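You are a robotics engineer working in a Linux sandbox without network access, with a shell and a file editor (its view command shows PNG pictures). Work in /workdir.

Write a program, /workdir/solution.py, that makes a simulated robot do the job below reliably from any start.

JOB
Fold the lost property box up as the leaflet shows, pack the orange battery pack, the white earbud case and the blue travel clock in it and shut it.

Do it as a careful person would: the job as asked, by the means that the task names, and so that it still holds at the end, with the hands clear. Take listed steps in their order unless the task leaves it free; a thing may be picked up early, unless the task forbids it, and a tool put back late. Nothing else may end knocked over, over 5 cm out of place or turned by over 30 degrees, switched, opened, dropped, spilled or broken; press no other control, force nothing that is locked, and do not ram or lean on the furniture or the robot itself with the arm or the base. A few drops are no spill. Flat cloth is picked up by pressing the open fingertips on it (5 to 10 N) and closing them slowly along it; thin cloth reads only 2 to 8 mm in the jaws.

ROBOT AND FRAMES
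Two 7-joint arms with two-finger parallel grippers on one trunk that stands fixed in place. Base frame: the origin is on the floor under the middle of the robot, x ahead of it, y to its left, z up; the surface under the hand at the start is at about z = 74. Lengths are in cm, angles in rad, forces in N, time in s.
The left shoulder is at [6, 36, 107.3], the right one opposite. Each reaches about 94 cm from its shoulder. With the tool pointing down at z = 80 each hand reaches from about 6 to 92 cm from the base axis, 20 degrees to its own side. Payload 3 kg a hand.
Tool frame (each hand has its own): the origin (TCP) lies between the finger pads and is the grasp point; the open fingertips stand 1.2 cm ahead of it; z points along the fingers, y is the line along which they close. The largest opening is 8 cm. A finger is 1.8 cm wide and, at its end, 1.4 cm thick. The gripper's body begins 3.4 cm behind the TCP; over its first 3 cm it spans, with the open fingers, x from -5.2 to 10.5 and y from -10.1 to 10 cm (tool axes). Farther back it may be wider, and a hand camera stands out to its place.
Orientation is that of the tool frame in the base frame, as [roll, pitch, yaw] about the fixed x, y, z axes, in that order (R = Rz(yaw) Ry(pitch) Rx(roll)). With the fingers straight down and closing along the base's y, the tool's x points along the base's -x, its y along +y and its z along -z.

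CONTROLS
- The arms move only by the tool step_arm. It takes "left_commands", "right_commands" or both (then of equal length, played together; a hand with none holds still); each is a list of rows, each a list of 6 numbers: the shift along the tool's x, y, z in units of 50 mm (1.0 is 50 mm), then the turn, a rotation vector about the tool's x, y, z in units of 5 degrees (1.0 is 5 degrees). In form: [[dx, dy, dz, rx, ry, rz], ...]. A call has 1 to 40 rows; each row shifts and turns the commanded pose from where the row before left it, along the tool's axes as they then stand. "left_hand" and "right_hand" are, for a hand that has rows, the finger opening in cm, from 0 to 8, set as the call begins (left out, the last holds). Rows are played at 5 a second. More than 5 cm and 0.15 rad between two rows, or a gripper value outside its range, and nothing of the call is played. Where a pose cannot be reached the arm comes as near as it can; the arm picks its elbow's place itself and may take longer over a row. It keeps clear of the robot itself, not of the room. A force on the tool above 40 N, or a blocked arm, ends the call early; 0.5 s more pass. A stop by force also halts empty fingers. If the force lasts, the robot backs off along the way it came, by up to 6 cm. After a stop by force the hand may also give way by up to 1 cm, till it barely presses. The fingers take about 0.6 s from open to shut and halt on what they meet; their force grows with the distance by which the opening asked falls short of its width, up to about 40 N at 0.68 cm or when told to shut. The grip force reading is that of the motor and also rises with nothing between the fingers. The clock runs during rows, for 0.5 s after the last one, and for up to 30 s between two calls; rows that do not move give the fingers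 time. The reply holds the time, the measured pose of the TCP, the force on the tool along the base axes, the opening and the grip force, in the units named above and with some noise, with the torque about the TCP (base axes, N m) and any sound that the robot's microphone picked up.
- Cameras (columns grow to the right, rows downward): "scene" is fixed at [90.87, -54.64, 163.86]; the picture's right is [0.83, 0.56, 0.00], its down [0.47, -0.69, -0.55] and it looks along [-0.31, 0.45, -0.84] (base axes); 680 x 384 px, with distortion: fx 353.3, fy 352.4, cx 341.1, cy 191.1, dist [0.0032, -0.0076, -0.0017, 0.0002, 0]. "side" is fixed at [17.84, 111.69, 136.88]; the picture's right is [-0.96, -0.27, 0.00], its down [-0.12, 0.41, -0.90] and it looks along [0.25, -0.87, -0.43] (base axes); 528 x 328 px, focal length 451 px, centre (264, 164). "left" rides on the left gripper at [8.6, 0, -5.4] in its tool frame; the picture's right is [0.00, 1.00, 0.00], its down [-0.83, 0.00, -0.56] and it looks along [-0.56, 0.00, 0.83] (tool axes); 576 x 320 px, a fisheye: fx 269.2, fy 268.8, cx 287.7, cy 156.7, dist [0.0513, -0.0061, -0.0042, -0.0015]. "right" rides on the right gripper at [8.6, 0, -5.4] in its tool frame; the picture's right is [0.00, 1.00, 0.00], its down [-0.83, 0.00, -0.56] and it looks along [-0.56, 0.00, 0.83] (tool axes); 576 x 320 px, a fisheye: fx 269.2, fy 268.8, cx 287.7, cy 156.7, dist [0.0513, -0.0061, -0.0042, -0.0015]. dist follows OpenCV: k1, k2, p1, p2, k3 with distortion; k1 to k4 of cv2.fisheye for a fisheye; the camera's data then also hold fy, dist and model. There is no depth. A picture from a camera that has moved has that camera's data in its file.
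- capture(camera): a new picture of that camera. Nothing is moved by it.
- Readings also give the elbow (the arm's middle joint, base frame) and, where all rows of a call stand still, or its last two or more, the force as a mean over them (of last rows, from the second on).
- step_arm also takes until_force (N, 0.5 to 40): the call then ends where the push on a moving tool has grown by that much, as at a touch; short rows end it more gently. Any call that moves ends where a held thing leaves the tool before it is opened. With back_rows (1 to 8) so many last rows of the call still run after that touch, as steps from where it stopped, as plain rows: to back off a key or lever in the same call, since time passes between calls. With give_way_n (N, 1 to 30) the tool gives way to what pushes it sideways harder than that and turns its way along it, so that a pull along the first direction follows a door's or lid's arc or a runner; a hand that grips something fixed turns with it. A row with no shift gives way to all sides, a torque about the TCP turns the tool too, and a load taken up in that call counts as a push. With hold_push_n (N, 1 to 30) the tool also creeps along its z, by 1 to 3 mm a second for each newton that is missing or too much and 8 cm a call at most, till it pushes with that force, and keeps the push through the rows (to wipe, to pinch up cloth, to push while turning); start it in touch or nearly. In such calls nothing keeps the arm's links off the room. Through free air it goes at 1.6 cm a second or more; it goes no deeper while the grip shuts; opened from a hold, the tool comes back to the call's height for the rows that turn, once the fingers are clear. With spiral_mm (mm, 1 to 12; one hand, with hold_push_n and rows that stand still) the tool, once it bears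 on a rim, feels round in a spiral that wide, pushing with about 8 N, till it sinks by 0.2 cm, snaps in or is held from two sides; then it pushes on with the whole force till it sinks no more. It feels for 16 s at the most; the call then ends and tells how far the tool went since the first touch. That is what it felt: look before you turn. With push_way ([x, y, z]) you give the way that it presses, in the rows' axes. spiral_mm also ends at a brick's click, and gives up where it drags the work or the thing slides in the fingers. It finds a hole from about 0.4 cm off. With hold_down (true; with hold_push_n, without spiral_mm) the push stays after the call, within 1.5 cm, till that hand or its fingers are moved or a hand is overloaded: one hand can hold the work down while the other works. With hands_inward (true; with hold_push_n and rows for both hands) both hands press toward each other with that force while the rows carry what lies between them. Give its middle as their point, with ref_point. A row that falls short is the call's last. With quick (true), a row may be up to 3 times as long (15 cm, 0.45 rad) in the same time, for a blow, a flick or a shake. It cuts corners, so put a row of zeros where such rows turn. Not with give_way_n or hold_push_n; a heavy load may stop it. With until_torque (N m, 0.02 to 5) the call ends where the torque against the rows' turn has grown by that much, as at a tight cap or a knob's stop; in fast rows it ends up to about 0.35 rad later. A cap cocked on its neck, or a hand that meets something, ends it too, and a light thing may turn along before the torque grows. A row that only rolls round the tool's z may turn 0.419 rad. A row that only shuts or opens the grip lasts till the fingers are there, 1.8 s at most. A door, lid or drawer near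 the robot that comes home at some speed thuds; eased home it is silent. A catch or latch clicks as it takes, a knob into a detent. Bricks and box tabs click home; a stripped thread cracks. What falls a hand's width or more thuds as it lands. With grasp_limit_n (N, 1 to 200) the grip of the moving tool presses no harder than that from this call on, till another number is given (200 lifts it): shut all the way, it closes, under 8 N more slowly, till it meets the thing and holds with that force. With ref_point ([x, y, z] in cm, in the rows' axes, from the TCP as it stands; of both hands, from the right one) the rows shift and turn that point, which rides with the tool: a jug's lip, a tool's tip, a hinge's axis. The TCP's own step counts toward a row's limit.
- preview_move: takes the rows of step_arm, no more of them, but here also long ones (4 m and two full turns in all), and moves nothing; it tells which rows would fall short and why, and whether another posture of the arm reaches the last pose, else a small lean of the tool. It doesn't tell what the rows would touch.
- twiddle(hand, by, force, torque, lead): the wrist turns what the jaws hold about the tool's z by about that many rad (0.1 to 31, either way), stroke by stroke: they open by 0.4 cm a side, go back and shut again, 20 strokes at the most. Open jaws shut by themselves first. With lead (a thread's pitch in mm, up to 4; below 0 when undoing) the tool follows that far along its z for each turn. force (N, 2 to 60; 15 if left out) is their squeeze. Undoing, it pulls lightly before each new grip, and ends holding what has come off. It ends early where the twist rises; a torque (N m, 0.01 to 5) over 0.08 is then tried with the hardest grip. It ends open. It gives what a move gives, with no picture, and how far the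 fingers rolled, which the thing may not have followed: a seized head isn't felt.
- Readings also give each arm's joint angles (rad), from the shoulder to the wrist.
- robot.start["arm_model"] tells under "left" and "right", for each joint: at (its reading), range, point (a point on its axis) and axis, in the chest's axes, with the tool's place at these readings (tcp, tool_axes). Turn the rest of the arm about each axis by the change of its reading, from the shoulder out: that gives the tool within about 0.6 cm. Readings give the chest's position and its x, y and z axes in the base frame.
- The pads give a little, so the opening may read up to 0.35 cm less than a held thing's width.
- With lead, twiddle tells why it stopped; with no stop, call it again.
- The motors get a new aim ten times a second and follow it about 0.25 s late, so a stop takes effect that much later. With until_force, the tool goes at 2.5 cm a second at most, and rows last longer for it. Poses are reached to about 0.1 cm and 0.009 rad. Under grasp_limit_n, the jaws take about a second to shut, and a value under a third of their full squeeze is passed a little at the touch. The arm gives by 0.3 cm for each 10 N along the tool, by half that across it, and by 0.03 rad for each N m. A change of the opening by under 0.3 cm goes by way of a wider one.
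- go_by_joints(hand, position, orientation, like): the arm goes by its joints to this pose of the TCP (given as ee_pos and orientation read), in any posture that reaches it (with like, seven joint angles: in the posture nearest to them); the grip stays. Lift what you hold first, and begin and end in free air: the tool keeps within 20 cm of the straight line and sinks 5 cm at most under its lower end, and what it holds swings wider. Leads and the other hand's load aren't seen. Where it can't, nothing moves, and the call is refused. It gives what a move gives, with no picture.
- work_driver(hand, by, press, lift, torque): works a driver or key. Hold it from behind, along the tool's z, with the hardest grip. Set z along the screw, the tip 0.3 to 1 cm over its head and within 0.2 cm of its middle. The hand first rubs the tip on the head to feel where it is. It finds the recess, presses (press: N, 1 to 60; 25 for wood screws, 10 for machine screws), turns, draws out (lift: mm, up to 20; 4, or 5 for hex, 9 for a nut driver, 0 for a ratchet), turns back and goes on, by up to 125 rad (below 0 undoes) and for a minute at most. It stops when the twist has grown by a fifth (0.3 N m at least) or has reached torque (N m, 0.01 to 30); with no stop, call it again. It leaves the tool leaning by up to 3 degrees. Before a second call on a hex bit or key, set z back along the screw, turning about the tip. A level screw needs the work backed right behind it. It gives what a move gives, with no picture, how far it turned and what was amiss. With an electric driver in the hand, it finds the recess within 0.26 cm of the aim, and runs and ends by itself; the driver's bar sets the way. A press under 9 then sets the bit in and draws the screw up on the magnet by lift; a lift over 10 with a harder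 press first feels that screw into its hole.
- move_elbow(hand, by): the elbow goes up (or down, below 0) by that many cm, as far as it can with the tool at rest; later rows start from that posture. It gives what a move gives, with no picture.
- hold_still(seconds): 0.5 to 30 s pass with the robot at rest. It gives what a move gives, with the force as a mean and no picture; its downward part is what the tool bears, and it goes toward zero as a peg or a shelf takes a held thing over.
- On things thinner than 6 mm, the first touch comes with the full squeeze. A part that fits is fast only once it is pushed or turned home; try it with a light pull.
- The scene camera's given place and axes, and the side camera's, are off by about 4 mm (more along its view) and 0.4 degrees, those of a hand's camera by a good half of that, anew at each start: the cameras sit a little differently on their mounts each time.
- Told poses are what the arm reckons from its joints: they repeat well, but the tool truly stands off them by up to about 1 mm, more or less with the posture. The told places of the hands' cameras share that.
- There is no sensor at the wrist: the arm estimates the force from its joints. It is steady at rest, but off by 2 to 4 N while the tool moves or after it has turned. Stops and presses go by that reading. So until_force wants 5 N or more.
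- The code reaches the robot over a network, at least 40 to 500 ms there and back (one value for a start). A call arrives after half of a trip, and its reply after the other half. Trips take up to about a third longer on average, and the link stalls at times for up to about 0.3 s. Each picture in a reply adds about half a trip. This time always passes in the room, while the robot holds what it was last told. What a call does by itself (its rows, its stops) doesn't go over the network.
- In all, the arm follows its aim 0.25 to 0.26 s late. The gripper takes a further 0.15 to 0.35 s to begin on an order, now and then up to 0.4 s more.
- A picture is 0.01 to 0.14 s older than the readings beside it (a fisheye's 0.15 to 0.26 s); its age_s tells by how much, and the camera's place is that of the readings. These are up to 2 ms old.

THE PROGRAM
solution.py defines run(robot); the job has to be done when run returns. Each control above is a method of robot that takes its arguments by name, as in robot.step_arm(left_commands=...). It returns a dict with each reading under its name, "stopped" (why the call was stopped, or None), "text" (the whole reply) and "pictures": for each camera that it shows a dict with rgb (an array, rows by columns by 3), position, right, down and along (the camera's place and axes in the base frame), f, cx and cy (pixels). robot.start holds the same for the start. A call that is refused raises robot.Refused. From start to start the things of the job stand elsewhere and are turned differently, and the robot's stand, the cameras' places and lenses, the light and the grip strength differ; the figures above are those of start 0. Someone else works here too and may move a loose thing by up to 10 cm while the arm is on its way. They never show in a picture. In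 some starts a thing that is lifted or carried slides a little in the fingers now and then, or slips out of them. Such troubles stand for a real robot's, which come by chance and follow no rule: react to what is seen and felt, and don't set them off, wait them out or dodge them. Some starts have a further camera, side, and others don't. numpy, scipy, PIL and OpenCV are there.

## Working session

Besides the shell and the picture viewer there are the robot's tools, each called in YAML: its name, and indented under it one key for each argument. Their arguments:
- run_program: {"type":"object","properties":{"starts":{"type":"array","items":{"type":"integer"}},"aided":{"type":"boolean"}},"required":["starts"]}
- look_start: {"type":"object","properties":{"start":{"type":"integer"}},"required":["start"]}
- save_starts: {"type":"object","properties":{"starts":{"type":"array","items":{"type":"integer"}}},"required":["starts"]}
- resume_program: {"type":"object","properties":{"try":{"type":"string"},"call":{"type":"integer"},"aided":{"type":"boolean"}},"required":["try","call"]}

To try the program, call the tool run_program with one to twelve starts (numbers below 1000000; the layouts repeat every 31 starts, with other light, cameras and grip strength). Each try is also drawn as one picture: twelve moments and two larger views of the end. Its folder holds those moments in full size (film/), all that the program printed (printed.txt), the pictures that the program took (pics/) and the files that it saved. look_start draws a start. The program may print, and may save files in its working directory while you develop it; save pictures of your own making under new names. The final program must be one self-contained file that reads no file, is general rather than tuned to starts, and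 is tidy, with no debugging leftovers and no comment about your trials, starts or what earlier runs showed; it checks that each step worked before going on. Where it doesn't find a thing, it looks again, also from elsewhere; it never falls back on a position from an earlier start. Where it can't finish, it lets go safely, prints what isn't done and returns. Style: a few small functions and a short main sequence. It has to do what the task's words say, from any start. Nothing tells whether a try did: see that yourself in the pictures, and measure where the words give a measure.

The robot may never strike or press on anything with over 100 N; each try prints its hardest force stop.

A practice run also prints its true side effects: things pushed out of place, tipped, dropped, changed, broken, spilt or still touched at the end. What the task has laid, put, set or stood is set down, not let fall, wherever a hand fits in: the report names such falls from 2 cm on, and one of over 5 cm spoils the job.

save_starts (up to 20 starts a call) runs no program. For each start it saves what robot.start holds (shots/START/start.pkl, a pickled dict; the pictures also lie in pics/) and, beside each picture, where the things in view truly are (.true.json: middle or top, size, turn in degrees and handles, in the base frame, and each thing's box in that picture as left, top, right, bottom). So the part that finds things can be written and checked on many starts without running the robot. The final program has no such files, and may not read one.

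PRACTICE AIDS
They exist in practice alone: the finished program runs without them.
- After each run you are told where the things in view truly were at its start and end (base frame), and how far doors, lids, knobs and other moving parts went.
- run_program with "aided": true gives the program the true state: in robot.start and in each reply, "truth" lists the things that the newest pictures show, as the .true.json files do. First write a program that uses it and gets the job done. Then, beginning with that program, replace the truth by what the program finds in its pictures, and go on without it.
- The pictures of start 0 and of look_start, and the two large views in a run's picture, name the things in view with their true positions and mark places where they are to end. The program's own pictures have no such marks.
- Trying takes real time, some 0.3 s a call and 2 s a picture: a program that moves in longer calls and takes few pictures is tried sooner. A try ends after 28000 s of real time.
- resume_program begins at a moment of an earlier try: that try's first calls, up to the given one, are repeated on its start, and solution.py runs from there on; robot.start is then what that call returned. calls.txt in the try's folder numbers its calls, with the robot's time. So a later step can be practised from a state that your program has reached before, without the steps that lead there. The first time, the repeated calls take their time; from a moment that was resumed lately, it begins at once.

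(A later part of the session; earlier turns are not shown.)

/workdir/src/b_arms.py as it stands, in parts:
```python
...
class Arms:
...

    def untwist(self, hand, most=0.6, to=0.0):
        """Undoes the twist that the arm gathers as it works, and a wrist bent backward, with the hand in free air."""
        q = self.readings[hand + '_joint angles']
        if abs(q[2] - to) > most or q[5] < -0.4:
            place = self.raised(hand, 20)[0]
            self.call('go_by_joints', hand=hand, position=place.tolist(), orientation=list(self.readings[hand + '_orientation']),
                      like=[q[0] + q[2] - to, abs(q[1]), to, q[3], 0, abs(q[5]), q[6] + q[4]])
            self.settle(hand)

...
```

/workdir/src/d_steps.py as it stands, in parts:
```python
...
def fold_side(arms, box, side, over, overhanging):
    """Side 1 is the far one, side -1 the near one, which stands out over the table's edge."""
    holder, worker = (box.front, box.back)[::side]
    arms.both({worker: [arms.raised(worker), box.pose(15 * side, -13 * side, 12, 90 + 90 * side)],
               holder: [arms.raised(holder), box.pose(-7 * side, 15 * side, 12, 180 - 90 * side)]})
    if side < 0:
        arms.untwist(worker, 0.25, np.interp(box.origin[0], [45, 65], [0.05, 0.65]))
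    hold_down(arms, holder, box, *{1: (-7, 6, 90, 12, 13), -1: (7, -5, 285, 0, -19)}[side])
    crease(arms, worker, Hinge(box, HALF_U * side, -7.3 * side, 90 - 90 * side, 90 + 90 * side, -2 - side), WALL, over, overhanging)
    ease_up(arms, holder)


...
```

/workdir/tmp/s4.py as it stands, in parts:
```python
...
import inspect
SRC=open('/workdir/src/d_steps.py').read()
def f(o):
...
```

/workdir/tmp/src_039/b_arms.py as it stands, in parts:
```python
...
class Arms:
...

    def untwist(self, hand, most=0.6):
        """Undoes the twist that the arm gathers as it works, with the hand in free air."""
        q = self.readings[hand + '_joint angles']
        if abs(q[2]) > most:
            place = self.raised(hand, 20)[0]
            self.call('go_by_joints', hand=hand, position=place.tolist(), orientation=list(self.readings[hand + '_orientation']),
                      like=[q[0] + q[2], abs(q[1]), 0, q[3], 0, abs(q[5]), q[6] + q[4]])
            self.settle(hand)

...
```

```bash
cd /workdir; cat src/e_main.py; cat dev/mk.py
```

```text
# ---------------------------------------------------------------- what is known

TRAY = ['floor', 'near side', 'far side', 'front wall']
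COVER = ['back wall', 'lid', 'flap', 'near wing', 'far wing']
PACKING = {'orange battery pack': (0, -5.0), 'white earbud case': (4.5, 1.7), 'blue travel clock': (-4.6, 1.8)}


class Job:
    """The table, the box and the things as they were last seen."""

    def __init__(self, robot):
        self.arms = Arms(robot)
        self.offsets = {hand: np.zeros(6) for hand in HANDS}
        self.angles, self.trusted, self.things = {}, list(PANELS), {}
        self.box = self.edge = self.free = self.views = None

    def take(self, hand):
        return take(self.arms, hand, self.offsets[hand])

    def take_both(self, poses):
        for hand in HANDS:
            self.arms.untwist(hand, 1.6)
        self.arms.both({hand: [self.arms.raised(hand, 15)] for hand in HANDS})
        self.arms.both({hand: [pose] for hand, pose in poses.items()}, grip=8)
        self.views = [self.take(hand) for hand in HANDS]
        for hand in HANDS:
            self.arms.untwist(hand)
        return self.views

    def look(self, middle=-5):
        """Finds the box anew with the cameras of both hands."""
        for height in (31, 42, 36):
            box = self.box
            try:
                self.take_both({box.front: camera_over(box, -6, middle + 17, height),
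                                box.back: camera_over(box, -6, middle - 17, height)})
            except Trouble as trouble:
                print(f'looking for the box: {trouble}')
                self.arms.back_off()
                continue
            found, share = fit_box(self.views, box, self.angles, self.trusted)
            if share < 0.7:
                guess = search_box(self.views, self.angles, box.course + np.arange(-40, 41, 4))
                found, share = max((found, share), fit_box(self.views, guess, self.angles, self.trusted), key=lambda fit: fit[1])
            if share > 0.4:
                self.box = found
                return
        raise Unfinished('the box is not to be seen')

    def measure(self, ranges):
        self.angles.update(fit_creases(self.views, self.box, self.angles, ranges))

    def angle(self, name, least=0, most=110):
        self.measure({name: (least, most)})
        return self.angles[name]

    def lid_swing(self, share=1.0):
        """The back wall's angle and that share of the lid's."""
        self.measure({'back wall': (0, 90), 'lid': (0, 100)})
        return self.angles['back wall'] + self.angles['lid'] * share

    def achieve(self, what, act, done, middle=-5, tries=3):
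        """Acts and looks until the look shows that it is done. `act` is told how often it has failed."""
        for n in range(tries):
            try:
                act(n)
            except Trouble as trouble:
                print(f'{what}: {trouble}')
                self.arms.back_off()
            self.look(middle)
            if done():
                return
        raise Unfinished(f'could not {what}')


def survey(job):
    """Finds the blank, the table's edge, the free places on the table and the things."""
    views = []
    for x, y, h in ((37, 28, 48), (54, 22, 42), (46, 36, 44), (44, 16, 50)):
        views += job.take_both({hand: camera_over(BASE, x, y * SIDE[hand], h) for hand in HANDS})
        if len(views) > 2:
            fits = [fit_box(views, search_box(views, {}, course + np.arange(-60, 61, 4)), {}, job.trusted) for course in (90, 270)]
            job.box, share = max(fits, key=lambda fit: fit[1])
            if share > 0.5:
                break
    else:
        raise Unfinished('the flat box is not to be seen')
    job.edge = find_edge(views[:2], job.box)
    job.free = free_table(views, job.box, job.edge)
    for name in THINGS:
        misfit, middle, course = spot(job, views, name)
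        if misfit < 4:
            job.things[name] = Frame(middle, course)


def calibrate(job):
    """Learns how each hand's camera sits on its mount from three views of the flat blank."""
    box = job.box
    places = [{box.front: (u, 12 + turn / 12, h, 15, 180 - turn), box.back: (u, -24 - turn / 12, h, 15, 180 + turn)}
              for u, h, turn in ((-5, 34, 0), (0, 24, 45), (-2, 30, 85))]
    pairs = [job.take_both({hand: camera_over(box, *place) for hand, place in both.items()}) for both in places]
    for hand, views in zip(HANDS, zip(*pairs)):
        if fit_box(views, box, {}, job.trusted, calibrate=True)[1] > 0.7:
            job.offsets[hand] = views[0].offset


# ---------------------------------------------------------------- the things

def spot(job, views, name):
    return min((find_thing(view, name, (job.edge - 2, job.edge + 55), (-80, 80)) for view in views), key=lambda match: match[0])


def nearer_hand(point):
    return 'left' if point[1] > 0 else 'right'


def look_at_thing(job, hand, name, point, height=27):
    away = point - shoulder(hand)
    beyond = max(0, np.linalg.norm(away) - 68)
    x, y, _ = point - unit(away) * beyond - X * 6
    job.arms.go(hand, job.arms.raised(hand, 15))
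    job.arms.go(hand, camera_over(BASE, x, y, height, max(-10, 15 - 1.5 * beyond)), grip=8)
    misfit, middle, course = find_thing(job.take(hand), name, point[0] + vec(-18, 18), point[1] + vec(-18, 18))
    return Frame(middle, course) if misfit < 2 else None


def locate(job, name):
    """Looks for the thing where it was last seen and then all over the table. Returns the hand over it."""
    places = [job.things[name].origin] if name in job.things else []
    places += [BASE.point(job.edge + x, y) for y in (-36, -12, 36, 12, -58, 58) for x in (10, 28)]
    for place in places:
        hand = nearer_hand(place)
        job.arms.aside(*[other for other in HANDS if other != hand])
        for _ in range(4):
            thing = look_at_thing(job, hand, name, place)
            if thing is None:
                break
            job.things[name], moved, place = thing, np.linalg.norm(thing.origin - place), thing.origin
            if moved < 2.5:
                return hand
    raise Unfinished(f'the {name} is not to be seen')


def outline(job, name):
    length, width, _ = THINGS[name]
    return job.things[name].place(rim(strip(width / 2, -length / 2, length / 2))[0])


def best_grip(job, name):
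    """The camera's heading, the span and the opening of the grip that leaves the fingers most room."""
    thing, (length, width, _) = job.things[name], THINGS[name]
    card = job.box.place(np.vstack([points for points, _, _ in folded(job.angles).values()]))
    obstacles = [(card[card[:, 2] > TABLE + 1], 2.8)] + [(outline(job, other), 2.1) for other in job.things if other != name]

    def gap(cam, span):
        frame, room = Frame(thing.origin, cam), 1.6
        for points, finger in obstacles:
            across, along, _ = abs((points - frame.origin) @ frame.axes).T
            room = across[along < 1.4].min(initial=span / 2 + finger + room) - span / 2 - finger
        return room

    course = wrap(thing.course, 180, 90 if length == width else 180)
    grips = [(course, width)] + [(wrap(course + 90, 180, 180), length)] * (length < 7)
    cam, span = max(grips, key=lambda grip: min(0.6, gap(*grip)))
    return cam, span, min(7.6, span + 2 * max(0.35, gap(cam, span)))


def draw_closer(arms, hand, middle, height):
    """Draws a thing that lies far out toward the shoulder, under the tip of a leaning hand."""
    away, distance = unit(middle - shoulder(hand)), np.linalg.norm(middle - shoulder(hand))

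    def toe(out, h):
        lean = np.interp(out, [REACH, FARTHEST], [12, 38])
        return BASE.pose(*(shoulder(hand) + away * out)[:2], h, heading(away), *(-lean * away[:2]), TOE)

    out = min(distance, FARTHEST)
    end = REACH - (distance - out)
    arms.go(hand, toe(end - 10, 16), toe(end, 9), toe(out, height + 2), toe(out, height + 0.6), grip=0)
    arms.go(hand, toe(out, height - 0.25), step=0.1, pressing=True)
    arms.go(hand, toe(end, height - 0.25), step=0.3, pressing=True)
    arms.go(hand, toe(end, 9), toe(end - 10, 16))


def pick(job, name):
    """Grips the thing, as low as the walls of the box let the hand come. Returns the hand and the grip's frame."""
    arms, hand = job.arms, locate(job, name)
    if np.linalg.norm(job.things[name].origin - shoulder(hand)) > REACH + 3.5:
        draw_closer(arms, hand, job.things[name].origin, THINGS[name][2])
        hand = locate(job, name)
    middle, (cam, span, opening) = job.things[name].origin, best_grip(job, name)
    arms.go(hand, leaning_in(hand, middle + Z * 9, cam), leaning_in(hand, middle + Z * 5.8, cam), grip=opening)
    if arms.go(hand, leaning_in(hand, middle + Z * 0.35, cam), step=0.4, until_force=12):
        if arms.pose(hand)[0][2] > TABLE + 1.3 + TIP[2]:
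            raise Trouble(f'the fingers met something beside the {name}')
        arms.go(hand, arms.shifted(hand, Z * 0.2))
    if abs(arms.grip(hand, 0, grasp_limit_n=30) - span) > 0.6:
        raise Trouble(f'the {name} is not gripped where it was seen')
    return hand, Frame(middle, cam)


def move_thing(job, name, goal_of, high, low):
    """Carries the thing to the frame that `goal_of` gives for the hand, or else puts it back.

    The heights are those of the fingertips on the way and as they let go.
    """
    def over(frame, h):
        p, R = turned(grip, held.origin, Z, wrap(frame.course - held.course))
        return vec(*(p + frame.origin - held.origin)[:2], TABLE + TIP[2] + h), R

    def set_down(frame, h):
        arms.go(hand, over(frame, 3.6))
        arms.go(hand, over(frame, h), step=0.3, until_force=12)
        arms.grip(hand, arms.width(hand) + 0.9, grasp_limit_n=200)
        arms.go(hand, arms.raised(hand, 12))

    arms = job.arms
    hand, held = pick(job, name)
    grip, width, goal = arms.aim[hand], arms.width(hand), goal_of(hand)
    try:
        arms.go(hand, arms.shifted(hand, Z * 2), step=0.5)
        arms.go(hand, over(held, high), over(goal, high), step=2, holding=True)
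        if arms.width(hand) < THINGS[name][1] - 1:
            raise Trouble(f'the {name} has slipped out')
        set_down(goal, low)
    except Trouble:
        if abs(arms.width(hand) - width) < 0.5:
            arms.go(hand, arms.raised(hand, high + TIP[2]), over(held, high))
            set_down(held, 0.45)
        raise
    finally:
        job.things[name] = Frame(arms.pose(hand)[0], job.things[name].course + goal.course - held.course)


def work_place(job):
    """Where the blank is folded: its near side stands out over the table's edge."""
    mirror = job.box.mirror
    return Frame((job.edge + 10, -mirror * (1 + (job.edge - 35) / 4)), 90 * mirror)


def work_area(job):
    """For each cell of the table, how far it is from all that the box and the fingers will sweep."""
    goal, swept = work_place(job), 0
    for share in np.linspace(0, 1, 9):
        swept = swept | footprint(job.box.toward(goal, share), folded({}), PLAN)
    u, v, _ = np.moveaxis((PLAN - goal.origin) @ goal.axes, 2, 0)
    swept |= (u < 14) & (v > -35) & (v < 38) | (u < 18) & (v > -15) & (v < 38)
    return cv2.distanceTransform(1 - swept, cv2.DIST_L2, 5) / PLAN_DENSITY


def parking_place(job, hand, name):
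    """The nearest free place outside the work area, with room for the fingers and the hand above them."""
    def widened(cells, x, y):
        return cv2.dilate(cells.astype(np.uint8), np.ones((x * PLAN_DENSITY, y * PLAN_DENSITY), np.uint8)) > 0

    taken, clutter = ~job.free | (work_area(job) < 0.5), ~job.free & (PLAN[..., 0] > job.edge + 35)
    for other, thing in job.things.items():
        distance = np.linalg.norm(PLAN - thing.origin, axis=2)
        taken |= (distance < THINGS[other][0] / 2 + 1) & (other != name)
        clutter &= distance > 8
    reach = np.linalg.norm(PLAN - shoulder(hand), axis=2)
    cost = np.linalg.norm(PLAN - job.things[name].origin, axis=2) + 5 * np.maximum(0, reach - REACH)
    cost[widened(taken, 10, 9) | widened(clutter, 8, 22) | (reach > REACH + 3)] = np.inf
    if np.isinf(cost.min()):
        raise Unfinished(f'there is no free place for the {name}')
    return Frame(PLAN.reshape(-1, 3)[cost.argmin()], 180)


def in_the_way(job, name):
    cells = np.round((outline(job, name) - PLAN[0, 0])[:, :2] * PLAN_DENSITY).astype(int)
    return work_area(job)[cells[:, 0], cells[:, 1]].min() < 0.1


def clear_the_table(job):
    for name in THINGS:
        if name not in job.things:
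            locate(job, name)
    for name in THINGS:
        for _ in range(5):
            if not in_the_way(job, name):
                break
            try:
                move_thing(job, name, lambda hand: parking_place(job, hand, name), 3.9, 0.45)
            except Trouble as trouble:
                print(f'moving the {name} aside: {trouble}')
                job.arms.back_off()
                locate(job, name)
        else:
            raise Unfinished(f'could not move the {name} aside')


def is_packed(job, name):
    place = job.box.point(*PACKING[name])
    matches = [find_thing(view, name, place[0] + vec(-9, 9), place[1] + vec(-9, 9), 0.2) for view in job.views]
    return any(misfit < 3 and np.linalg.norm(middle - place) < 1.6 for misfit, middle, _ in matches)


def pack(job):
    def place(_):
        return Frame(job.box.point(*PACKING[name]), heading(-job.box.axes[:, 0]))

    slide_box(job, job.edge + 11, 2)
    for name in 2 * list(PACKING):
        if not is_packed(job, name):
            job.achieve(f'pack the {name}', lambda _: move_thing(job, name, place, 7, 1), lambda: is_packed(job, name), 0, 5)


# ---------------------------------------------------------------- the steps of the leaflet

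def to_work_place(job):
    def is_there():
        return job.box.near(goal, 2, 2) and abs(job.box.origin[0] - goal.origin[0]) < 0.7

    goal = work_place(job)
    if not is_there():
        job.achieve('slide the blank to the edge', lambda _: drag(job.arms, job.box, goal, job.edge), is_there, tries=8)


def bring_blank(job):
    job.look()
    to_work_place(job)
    calibrate(job)
    job.look()


def slide_box(job, x, y):
    goal = Frame((x, y * job.box.mirror), 90 * job.box.mirror)

    def act(_):
        job.arms.aside(job.box.back)
        pinch_front(job.arms, job.box)
        carry_box(job.arms, job.box.front, job.box, goal)
        let_go(job.arms, job.box.front)
        job.box = goal

    if not job.box.near(goal, 0.8, 2):
        job.achieve('slide the box', act, lambda: job.box.near(goal, 0.8, 2))


def fold_sides(job):
    def lift(n):
        if n > 0:
            to_work_place(job)
        start_far_side(job.arms, job.box, 4 * n)

    def fold(n):
        overhanging = side < 0 and job.angles.get(name, 0) < 20
        if n > 0 and overhanging:
            to_work_place(job)
        fold_side(job.arms, job.box, side, 160 + 4 * n, overhanging)
        job.angles[name] = 90

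    job.trusted = ['front wall', 'inner wall'] + COVER
    job.achieve('lift the far side', lift, lambda: job.angle('far side') > 5)
    for side in SIDES:
        name = f'{SIDES[side]} side'
        job.achieve(f'fold the {name} up', fold, lambda: job.angle(name) > 84)


def fold_ears(job):
    for side, end, over, least in ((1, -1, 163, 85), (-1, -1, 163, 85), (-1, 1, 147, 76), (1, 1, 147, 76)):
        name = f'{SIDES[side]} {ENDS[end]} ear'
        job.angles[name] = 90
        job.achieve(f'fold the {name} in', lambda n: fold_ear(job.arms, job.box, side, end, over + 5 * n),
                    lambda: job.angle(name) > least)


def fold_front(job):
    def act(_):
        job.arms.aside(job.box.front)
        pinch_side(job.arms, job.box.back, job.box, 1, -1)
        raise_front_wall(job.arms, job.box)
        roll_inner_wall(job.arms, job.box)
        let_go(job.arms, job.box.back)
        job.arms.aside(job.box.back)
        press_tabs_home(job.arms, job.box, both_tabs)

    both_tabs = job.arms.clicks + 2
    job.trusted = TRAY + COVER
    job.angles.update({name: 90 for name in PANELS if name not in COVER + ['floor']})
    job.achieve('roll the front wall over', act, lambda: job.arms.clicks >= both_tabs)


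def to_lid_place(job):
    """Slides the tray to where both hands can work the lid, with the near wing out over the table's edge."""
    slide_box(job, job.edge + 10, np.interp(job.edge, [35, 45, 55], [26, 18, 14]))


def fold_back(job):
    def rise():
        return job.lid_swing(LID / (LID + WALL))

    def raise_wall(_):
        to_lid_place(job)
        raise_back_wall(job.arms, job.box)
        job.angles['back wall'] = 30

    def fold(n):
        if n > 0 and rise() < 18:
            job.achieve('raise the back wall', raise_wall, lambda: rise() > 18, -12)
        fold_flap(job.arms, job.box, rise())
        job.angles.update({'back wall': 0, 'lid': 1, 'flap': 68})

    job.trusted = TRAY
    job.achieve('raise the back wall', raise_wall, lambda: rise() > 18, -12)
    job.achieve('fold the flap', fold, lambda: job.angle('flap') > 55, -12)


def fold_wings(job):
    def fold(n):
        to_lid_place(job)
        if side > 0 and job.angles.get(name, 0) < 30:
            start_far_wing(job.arms, job.box, 4 * n)
            job.look(-12)
        fold_wing(job.arms, job.box, side, 160 + 4 * n)
        job.angles[name] = 90

    for side in SIDES:
        name = f'{SIDES[side]} wing'
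        job.achieve(f'fold the {name} up', fold, lambda: job.angle(name) > 86, -12)


def shut(job):
    def resting_swing():
        job.arms.wait(6)
        job.look(0)
        return job.lid_swing()

    def close(n):
        arms, swing = job.arms, resting_swing() if n else 2
        if swing < 75:
            slide_box(job, min(job.edge + 14, 66), 17)
            lift_lid(arms, job.box, max(2, swing))
        else:
            take_up_lid(arms, job.box)
        tuck_flap(arms, job.box)
        job.angles.update({'back wall': 88, 'lid': 88, 'flap': 90})

    def is_down(least):
        return job.lid_swing() >= least and max(sticking_out(view, job.box, job.angles) for view in job.views) < 0.02

    job.achieve('close the lid', close, lambda: is_down(168), 0)
    job.achieve('press the lid shut', lambda _: press_lid(job.arms, job.box), lambda: is_down(178), 0)


STEPS = [
    ('finding the box and the things', survey),
    ('making room', clear_the_table),
    ('bringing the blank to the edge', bring_blank),
    ('the sides', fold_sides),
    ('the ears', fold_ears),
    ('the front wall', fold_front),
    ('the back wall and the flap', fold_back),
    ('the wings', fold_wings),
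    ('packing', pack),
    ('shutting the lid', shut),
]


def run(robot):
    job = Job(robot)
    for n, (_, step) in enumerate(STEPS):
        try:
            step(job)
        except Exception as reason:
            print(f'Stopped: {reason}. Not done: ' + ', '.join(what for what, _ in STEPS[n:]) + '.')
            job.arms.back_off()
            return
    print('The box is folded, packed and shut.')
"""mk.py [subst=1] [stop=99] [resume=RUN:STEP] [final=1] -> solution.py"""
import sys,glob,pickle,base64,py_compile,numpy as np
o=dict(a.split('=') for a in sys.argv[1:])
core=''.join(open(f'/workdir/src/{n}.py').read() for n in ('a_head','b_arms','c_see','d_steps','e_main'))
if 'final' not in o:
    res=None
    if 'resume' in o:
        r,st=o['resume'].split(':'); d=glob.glob(f'/workdir/runs/{r}*')[0]
        n,k,state=pickle.load(open(f'{d}/state_{st}.pkl','rb'))
        if int(st)>1: state['free']=None
        res=(n,k,base64.b64encode(pickle.dumps(state)).decode()); print('resume',d,'call',n)
    core+=open('/workdir/dev/hook.py').read().replace('SUBST_FLAG',o.get('subst','0')).replace('RESUME_DATA',repr(res)).replace('STOP_AT',o.get('stop','99'))
open('/workdir/solution.py','w').write(core); py_compile.compile('/workdir/solution.py',doraise=True)
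```

```bash
cd /workdir; python3 - <<'E'
import re
p='src/b_arms.py'; s=open(p).read()
s=s.replace("def untwist(self, hand, most=0.6, to=0.0):","def untwist(self, hand, most=0.6):")
s=s.replace("if abs(q[2] - to) > most or q[5] < -0.4:","if abs(q[2]) > most or q[5] < -0.4:")
s=s.replace("like=[q[0] + q[2] - to, abs(q[1]), to, q[3], 0, abs(q[5]), q[6] + q[4]])","like=[q[0] + q[2], abs(q[1]), 0, q[3], 0, abs(q[5]), q[6] + q[4]])")
open(p,'w').write(s)
p='src/d_steps.py'; s=open(p).read()
s=s.replace("""    if side < 0:
        arms.untwist(worker, 0.25, np.interp(box.origin[0], [45, 65], [0.05, 0.65]))
""","")
open(p,'w').write(s)
E
diff <(cat src_bak_1730/b_arms.py) src/b_arms.py; python3 dev/mk.py final=1; awk 'length>130{print FILENAME": "FNR": "length}' solution.py; python3 -m pyflakes solution.py 2>&1 | head; cat src/c_see.py
```

```text
126c126
<         """Undoes the twist that the arm gathers as it works, with the hand in free air."""
---
>         """Undoes the twist that the arm gathers as it works, and a wrist bent backward, with the hand in free air."""
128c128
<         if abs(q[2]) > most:
---
>         if abs(q[2]) > most or q[5] < -0.4:
solution.py: 772: 132
solution.py: 1060: 131
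python3.13: No module named pyflakes


# ---------------------------------------------------------------- the shape of the box

def strip(half, v0, v1, half1=None):
    return [(-half, v0), (half, v0), (half1 or half, v1), (-(half1 or half), v1)]


def make_panels():
    """Each panel's parent, a point of its crease, its outward way and its outline, lying flat."""
    panels = {
        'floor': (None, (0, 0), (0, 1), strip(HALF_U, -HALF_V, HALF_V)),
        'front wall': ('floor', (0, HALF_V), (0, 1), strip(9.5, HALF_V, 13.65)),
        'wall top': ('front wall', (0, 13.65), (0, 1), strip(9.1, 13.65, 14.13)),
        'inner wall': ('wall top', (0, 14.13), (0, 1), strip(9.1, 14.13, 19.1)),
        'back wall': ('floor', (0, -HALF_V), (0, -1), strip(9.5, -HALF_V, -13.68)),
        'lid': ('back wall', (0, -13.68), (0, -1), strip(WING_U, -13.68, -29.88)),
        'flap': ('lid', (0, -29.88), (0, -1), strip(8.7, -29.88, -34.4, 7.6)),
    }
    wing = [(9.2, -14.2), (10.9, -15.0), (12.4, -16.7), (13.7, -19.1), (13.7, -27.8), (9.2, -29.4)]
    ear = [(9.75, 8.23), (14.7, 8.23), (14.7, 12.2), (13.7, 14.1), (9.75, 14.1)]
    for s, side in SIDES.items():
        wall = [(9.6, -8.23), (14.8, -8.23), (14.8, 8.23), (9.6, 8.23)]
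        panels[f'{side} side'] = ('floor', (s * HALF_U, 0), (s, 0), [(s * u, v) for u, v in wall])
        panels[f'{side} wing'] = ('lid', (s * WING_U, 0), (s, 0), [(s * u, v) for u, v in wing])
        for e, end in ENDS.items():
            panels[f'{side} {end} ear'] = (f'{side} side', (0, e * 8.23), (0, e), [(s * u, e * v) for u, v in ear])
    return panels


def rim(corners):
    """Points along an outline in the middle of the card's thickness, and the outline's way there."""
    points, ways = [], []
    for a, b in zip(corners, corners[1:] + corners[:1]):
        a, b = vec(*a, 0.1), vec(*b, 0.1)
        n = max(1, round(np.linalg.norm(b - a) / 0.7))
        points += [a + (b - a) * k / n for k in range(n)]
        ways += [unit(b - a) * (k > 0) for k in range(n)]
    return np.array(points), np.array(ways)


SIDES, ENDS = {-1: 'near', 1: 'far'}, {-1: 'back', 1: 'front'}
PANELS = make_panels()
RIMS = {name: rim(panel[3]) for name, panel in PANELS.items()}


def folded(angles):
    """Each panel's rim points, rim ways and normal in (u, v, h) with the creases at these angles."""
    moves, shapes = {None: (np.eye(3), np.zeros(3))}, {}
    for name, (parent, spot, outward, _) in PANELS.items():
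        R, pivot = spin(np.cross(vec(*outward, 0), Z), angles.get(name, 0)), vec(*spot, 0.1)
        P, shift = moves[parent]
        R, shift = moves[name] = P @ R, shift + P @ (pivot - R @ pivot)
        shapes[name] = RIMS[name][0] @ R.T + shift, RIMS[name][1] @ R.T, R[:, 2]
    return shapes


# ---------------------------------------------------------------- pictures

def sample(image, pixels):
    grid = np.atleast_2d(pixels[..., 0]).astype(np.float32), np.atleast_2d(pixels[..., 1]).astype(np.float32)
    out = cv2.remap(image, *grid, cv2.INTER_LINEAR)
    return out.reshape(pixels.shape[:-1] + image.shape[2:])


class View:
    """A picture with its camera. Colours are told as ratios to the colour of the table."""

    def __init__(self, picture, offset=(0,) * 6, tool=None, opening=8.0):
        self.data, self.offset = picture, np.array(offset, float)
        self.axes = np.column_stack([picture[key] for key in ('right', 'down', 'along')])
        self.rgb = picture['rgb'].astype(np.float32) + 3
        self.usable = np.zeros(self.rgb.shape[:2], np.float32)
        self.usable[2:-2, 2:-2] = self.rgb[2:-2, 2:-2].max(2) > 10
        if tool is not None:
            self.hide_gripper(tool, opening)
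        smooth = cv2.GaussianBlur(self.rgb, (0, 0), 0.9)
        ratio = np.log(smooth / self.table_colour(smooth))
        self.rgb /= self.table_colour(smooth)
        self.warm, self.red = ratio[..., 0] - ratio[..., 2], ratio[..., 0] - ratio[..., 1]
        self.light = ratio.mean(2)
        self.tone = np.dstack([self.light, self.warm])
        self.card = np.clip((self.warm - 0.12) / 0.26, 0, 1) * (self.warm < 0.95)

    def hide_gripper(self, tool, opening):
        for s in (-1, 1):
            finger = [(x, s * (opening / 2 + y), z)
                      for x in (-1.3, 1.3) for z, out in ((1.5, 1.9), (-3.4, 3.4)) for y in (-0.3, out)]
            body = [(x, s * y, -3.2) for x in (-3, 2.6) for y in np.linspace(0, 10.5, 8)]
            for part in (finger, body):
                pixels = self.project(tool[0] + np.array(part) @ tool[1].T, np.zeros(6), 1.7)
                cv2.fillConvexPoly(self.usable, cv2.convexHull(pixels.astype(np.int32)), 0)

    def table_colour(self, smooth):
        pixels = self.project(level_grid((42, 84), (-60, 60), 0, 0.7)).reshape(-1, 2)
        colours = sample(smooth, pixels)[sample(self.usable, pixels) > 0.99]
        if len(colours) < 50:
            colours = smooth[self.usable > 0]
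        warm = np.log(colours[:, 0] / colours[:, 2])
        plain = colours[abs(warm - np.percentile(warm, 15)) < 0.1]
        return np.median(plain / plain.mean(1, keepdims=True), 0) * np.median(plain)

    def project(self, points, offset=None, widest=1.15):
        offset = self.offset if offset is None else offset
        tilt = Rotation.from_rotvec(offset[3:], degrees=True).as_matrix()
        local = ((points - self.data['position']) @ self.axes - offset[:3]) @ tilt
        radius = np.hypot(local[..., 0], local[..., 1]) + 1e-9
        t = np.arctan2(radius, local[..., 2])
        k = np.r_[self.data.get('dist', []), np.zeros(5)]
        if self.data.get('model') == 'fisheye':
            bent = np.minimum(t, 1.2)
            out = t * (1 + sum(k[i] * bent ** (2 * i + 2) for i in range(4)))
        else:
            out = np.tan(np.minimum(t, widest))
            out = out * (1 + k[0] * np.minimum(out, 1.4) ** 2 + k[1] * np.minimum(out, 1.4) ** 4)
        scale = np.where(t < widest, out, 3.0) / radius
        focal = vec(self.data['f'], self.data.get('fy', self.data['f']))
        return local[..., :2] * scale[..., None] * focal + vec(self.data['cx'], self.data['cy'])

    def flat(self, image, grid):
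        """The image as it falls on a grid of points, and where it is seen at all."""
        pixels = self.project(grid)
        return sample(image, pixels), sample(self.usable, pixels) > 0.99

    def silhouette(self, box, shapes):
        mask = np.zeros(self.usable.shape, np.uint8)
        for points, _, _ in shapes.values():
            cv2.fillPoly(mask, [np.round(self.project(box.place(points)) * 16).astype(np.int32)], 255, cv2.LINE_AA, 4)
        return mask.astype(np.float32) / 255


def level_grid(xs, ys, height, density):
    """Points on a level plane; rows run with x and columns with y."""
    x, y = np.meshgrid(*(np.arange(a, b, 1 / density) for a, b in (xs, ys)), indexing='ij')
    return np.dstack([x, y, np.full_like(x, TABLE + height)])


PLAN_DENSITY = 2
PLAN = level_grid((20, 115), (-90, 90), 0, PLAN_DENSITY)


def take(arms, hand, offset):
    arms.wait(0.5)
    picture = arms.call('capture', camera=hand)['pictures'][hand]
    return View(picture, offset, arms.pose(hand), arms.width(hand))


def camera_over(frame, u, v, h, pitch=15, cam=180):
    return frame.pose(u, v, h, cam, -pitch * cos(cam), -pitch * sin(cam), CAMERA)


# ---------------------------------------------------------------- finding the table

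def first_line(views, grid):
    """A point of the first row of the grid along which the colour changes from end to end."""
    changes = []
    for view in views:
        colour, seen = view.flat(np.log(cv2.GaussianBlur(view.rgb, (0, 0), 0.8) + 0.05), grid)
        seen &= cv2.dilate(view.flat(view.warm, grid)[0], np.ones((7, 3))) < 0.36
        colour = cv2.blur(colour, (5, 1))
        changes.append(np.ma.array(np.linalg.norm(colour[4:] - colour[:-4], axis=2), mask=~(seen[4:] & seen[:-4])))
    changes = np.ma.hstack(changes)
    strength = np.ma.median(changes, 1).filled(0) * (changes.count(1) > 30)
    first = np.argmax(strength > max(0.045, 0.45 * strength.max()))
    return grid[2 + first + strength[first:first + 5].argmax(), 0]


def find_edge(views, box):
    """The x of the table's near edge."""
    return first_line(views, level_grid((25, box.origin[0]), (-44, 54), 0, 4)[::-1])[0]


def free_table(views, box, edge):
    """The cells of the plan that show bare table: plain ground that joins the blank without a line between."""
    across = level_grid((edge + 2, edge + 26), (44, 90), 0, 4).transpose(1, 0, 2)
    left, right = first_line(views[0::2], across)[1], first_line(views[1::2], across * vec(1, -1, 1))[1]
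    lines = seen = False
    for view in views:
        colour, visible = view.flat(cv2.GaussianBlur(np.log(view.rgb + 0.05), (0, 0), 1.2), PLAN)
        change = cv2.morphologyEx(colour, cv2.MORPH_GRADIENT, np.ones((3, 3))).max(2)
        visible = cv2.erode(visible.astype(np.uint8), np.ones((3, 3))) > 0
        lines, seen = lines | visible & (change > 0.1), seen | visible
    on_table = (PLAN[..., 0] > edge + 1) & (PLAN[..., 1] < left - 1) & (PLAN[..., 1] > right + 1)
    plain = cv2.morphologyEx((seen & ~lines & on_table).astype(np.uint8), cv2.MORPH_OPEN, np.ones((7, 7)))
    _, regions = cv2.connectedComponents(plain, connectivity=4)
    blank = footprint(box, folded({}), PLAN)
    beside = cv2.dilate(blank, np.ones((15, 15))) > blank
    return np.isin(regions, regions[beside]) & (plain > 0)


# ---------------------------------------------------------------- finding the box

def footprint(box, shapes, grid):
    mask = np.zeros(grid.shape[:2], np.uint8)
    cell = grid[1, 0, 0] - grid[0, 0, 0]
    for points, _, _ in shapes.values():
        cells = (box.place(points) - grid[0, 0])[:, 1::-1] / cell
        cv2.fillPoly(mask, [np.round(cells * 16).astype(np.int32)], 1, cv2.LINE_8, 4)
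    return mask


def search_box(views, angles, courses):
    """The place and course at which the box's outline best covers the card seen from above."""
    grid = level_grid((-10, 140), (-105, 105), 0.2, 1.5)
    votes, count = 0, 0
    for view in views:
        card, seen = view.flat(view.card, grid)
        votes, count = votes + (2 * card - 1) * seen, count + seen
    votes = (votes / np.maximum(count, 1)).astype(np.float32)
    window, shapes, best = level_grid((-40, 40), (-40, 40), 0, 1.5), folded(angles), (-np.inf, None)
    for course in courses:
        inside = footprint(Frame((0, 0), course), shapes, window)
        template = 2.0 * inside - cv2.dilate(inside, np.ones((7, 7), np.uint8))
        _, score, _, (column, row) = cv2.minMaxLoc(cv2.matchTemplate(votes, template.astype(np.float32), cv2.TM_CCORR))
        if score > best[0]:
            best = score, Frame(grid[row, column] - window[0, 0], course)
    return best[1]


def match_rim(view, box, shapes, trusted, span):
    """Pairs points of the box's outline with the card's edge, sought within `span` pixels."""
    points, ways = (np.vstack([shapes[name][i] for name in trusted]) for i in (0, 1))
    normals = np.vstack([np.tile(shapes[name][2], (len(shapes[name][0]), 1)) for name in trusted])
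    pixels = view.project(box.place(points))
    along = view.project(box.place(points + ways * 0.2)) - pixels
    length = np.linalg.norm(along, axis=1)
    out = along[:, ::-1] * vec(1, -1) / (length[:, None] + 1e-9)
    mask = view.silhouette(box, shapes)
    sense = sample(mask, pixels - 3.5 * out) - sample(mask, pixels + 3.5 * out)
    out *= np.sign(sense)[:, None]
    face = ((view.project(box.place(points + normals * 0.1)) - pixels) * out).sum(1)
    points = points + normals * 0.1 * np.sign(face)[:, None]
    keep = (abs(sense) > 0.95) & (length > 0.4) & (sample(view.usable, pixels) > 0.99)
    points, pixels, out = points[keep], pixels[keep], out[keep]
    if not keep.any():
        return points, pixels, out, 0
    steps = np.arange(-span - 5, span + 5.1, 0.5)
    lines = pixels[:, None] + steps[:, None] * out[:, None]
    card, seen = sample(view.card, lines), sample(view.usable, lines)
    brown = sample(view.rgb[..., 0] - view.rgb[..., 2], lines)
    drop = cv2.filter2D(card, -1, np.r_[np.ones(7), 0, -np.ones(7)][None] / 7)
    at = 10 + (drop - 0.01 * abs(steps))[:, 10:-10].argmax(1)
    each = np.arange(len(at))
    around = (each[:, None], at[:, None] + np.arange(-9, 10))
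    inner, outer = brown[around][:, :4].mean(1), brown[around][:, -4:].mean(1)
    shift = steps[at] + 5.5 * ((brown[around][:, 4:-4].mean(1) - outer) / np.maximum(inner - outer, 0.05) - 0.5)
    found = (drop[each, at] > 0.55) & (seen[around].min(1) > 0.99)
    return points[found], (pixels + shift[:, None] * out)[found], out[found], len(at)


def fit_box(views, box, angles, trusted, calibrate=False):
    """Refines the box's place, and with `calibrate` the seat of the views' camera on its mount.

    Returns the box and the share of its outline that was found where it should be.
    """
    shapes = folded(angles)
    for span in (20, 10, 4, 3):
        matches = [match_rim(view, box, shapes, trusted, span) for view in views]
        if sum(len(match[0]) for match in matches) < 15:
            return box, 0.0

        def errors(x):
            moved = Frame(box.origin[:2] + x[:2], box.course + x[2])
            offset = x[3:] if calibrate else None
            return np.concatenate([((view.project(moved.place(points), offset) - edges) * out).sum(1)
                                   for view, (points, edges, out, _) in zip(views, matches)])

        def with_prior(x):
            return np.r_[errors(x), x[:3] * 0.05, x[3:] * 2]

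        start = np.r_[np.zeros(3), views[0].offset if calibrate else []]
        x = least_squares(with_prior, start, loss='cauchy', f_scale=span / 4, diff_step=None).x
        share = (abs(errors(x)) < 2).sum() / sum(match[3] for match in matches)
        box = Frame(box.origin[:2] + x[:2], box.course + x[2])
        for view in views if calibrate else ():
            view.offset = x[3:]
    return box, share


def edge_strength(view, box, shape):
    """How strongly the picture changes across a panel's outline, summed along it."""
    pixels = view.project(box.place(shape[0]))
    along = view.project(box.place(shape[0] + shape[1] * 0.2)) - pixels
    across = along[:, ::-1] * vec(1, -1) / (np.linalg.norm(along, axis=1, keepdims=True) + 0.3)
    change = np.linalg.norm(sample(view.tone, pixels + 1.5 * across) - sample(view.tone, pixels - 1.5 * across), axis=1)
    return (np.minimum(change, 0.3) * (sample(view.usable, pixels) > 0.99)).sum()


def mismatch(view, box, shapes):
    """The number of pixels in which the box's silhouette and the card seen differ."""
    return (abs(view.silhouette(box, shapes) - view.card) * view.usable).sum()


def sticking_out(view, box, angles):
    """The area of card seen close beside the box's silhouette, as a share of the silhouette."""
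    mask = view.silhouette(box, folded(angles))
    ring = cv2.dilate(mask, np.ones((41, 41))) - cv2.dilate(mask, np.ones((11, 11)))
    return (ring * view.card * view.usable).sum() / (mask.sum() + 1)


def fit_creases(views, box, angles, ranges):
    """The angles of some creases at which the box best agrees with the pictures."""
    @functools.cache
    def agreement(values):
        shapes = folded({**angles, **dict(zip(ranges, values))})
        return sum(sum(edge_strength(view, box, shapes[name]) for name in ranges) - 0.004 * mismatch(view, box, shapes)
                   for view in views)

    best = max(itertools.product(*(range(a, b + 1, 2 if len(ranges) == 1 else 10) for a, b in ranges.values())), key=agreement)
    for step in (4, 4, 2, 2, 1):
        best = max(itertools.product(*((value - step, value, value + step) for value in best)), key=agreement)
    return dict(zip(ranges, best))


# ---------------------------------------------------------------- finding the things

def thing_colour(view, name):
    if 'orange' in name:
        return (view.warm > 0.85) & (view.red > 0.33)
    if 'blue' in name:
        return view.warm < -0.28
    plain = (abs(view.warm) < 0.2) * view.usable
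    level = cv2.blur(view.light * plain, (151, 151)) / (cv2.blur(plain, (151, 151)) + 1e-3)
    return (view.light - level > 0.17) & (view.warm > -0.12) & (view.warm < 0.26)


def find_thing(view, name, xs, ys, floor=0.0):
    """The best match for the thing within the bounds: (misfit, middle, course of its length)."""
    length, width, height = THINGS[name]
    colour = cv2.morphologyEx(thing_colour(view, name).astype(np.uint8), cv2.MORPH_OPEN, np.ones((3, 3), np.uint8))
    colour = cv2.morphologyEx(colour, cv2.MORPH_CLOSE, np.ones((5, 5), np.uint8))
    top, foot = level_grid(xs, ys, floor + height - 0.25, 5), level_grid(xs, ys, floor + 0.35, 5)
    found = []
    for contour in cv2.findContours(colour, cv2.RETR_EXTERNAL, cv2.CHAIN_APPROX_SIMPLE)[0]:
        if not 100 < cv2.contourArea(cv2.convexHull(contour)) < 40000:
            continue
        blob = cv2.fillConvexPoly(np.zeros(colour.shape, np.float32), cv2.convexHull(contour), 1)
        cells = np.argwhere((view.flat(blob, top)[0] > 0.5) & (view.flat(blob, foot)[0] > 0.5)).astype(np.float32)
        if len(cells) < 150:
            continue
        middle, size, angle = cv2.minAreaRect(cells)
        ring = (cv2.dilate(blob, np.ones((15, 15))) - cv2.dilate(blob, np.ones((7, 7)))) * view.usable > 0
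        misfit = abs(max(size) / 5 - length) + abs(min(size) / 5 - width)
        misfit += 6 * colour[ring].sum() / (ring.sum() + 1) + 4 * max(0, 0.9 - len(cells) / (size[0] * size[1] + 1))
        misfit += 20 * (1 - view.usable[cv2.dilate(blob, np.ones((5, 5))) > 0].mean())
        middle = top[0, 0] * vec(1, 1, 0) + vec(middle[0] / 5, middle[1] / 5, TABLE)
        found.append((misfit, middle, angle + 90 * (size[0] < size[1])))
    return min(found, key=lambda match: match[0], default=(np.inf, None, None))
```

```bash
cd /workdir; cp solution.py tmp/final_v2.py; md5sum solution.py
```

```text
b6dd4e0ef36e5110eacb65b70bd9e3f9  solution.py
```

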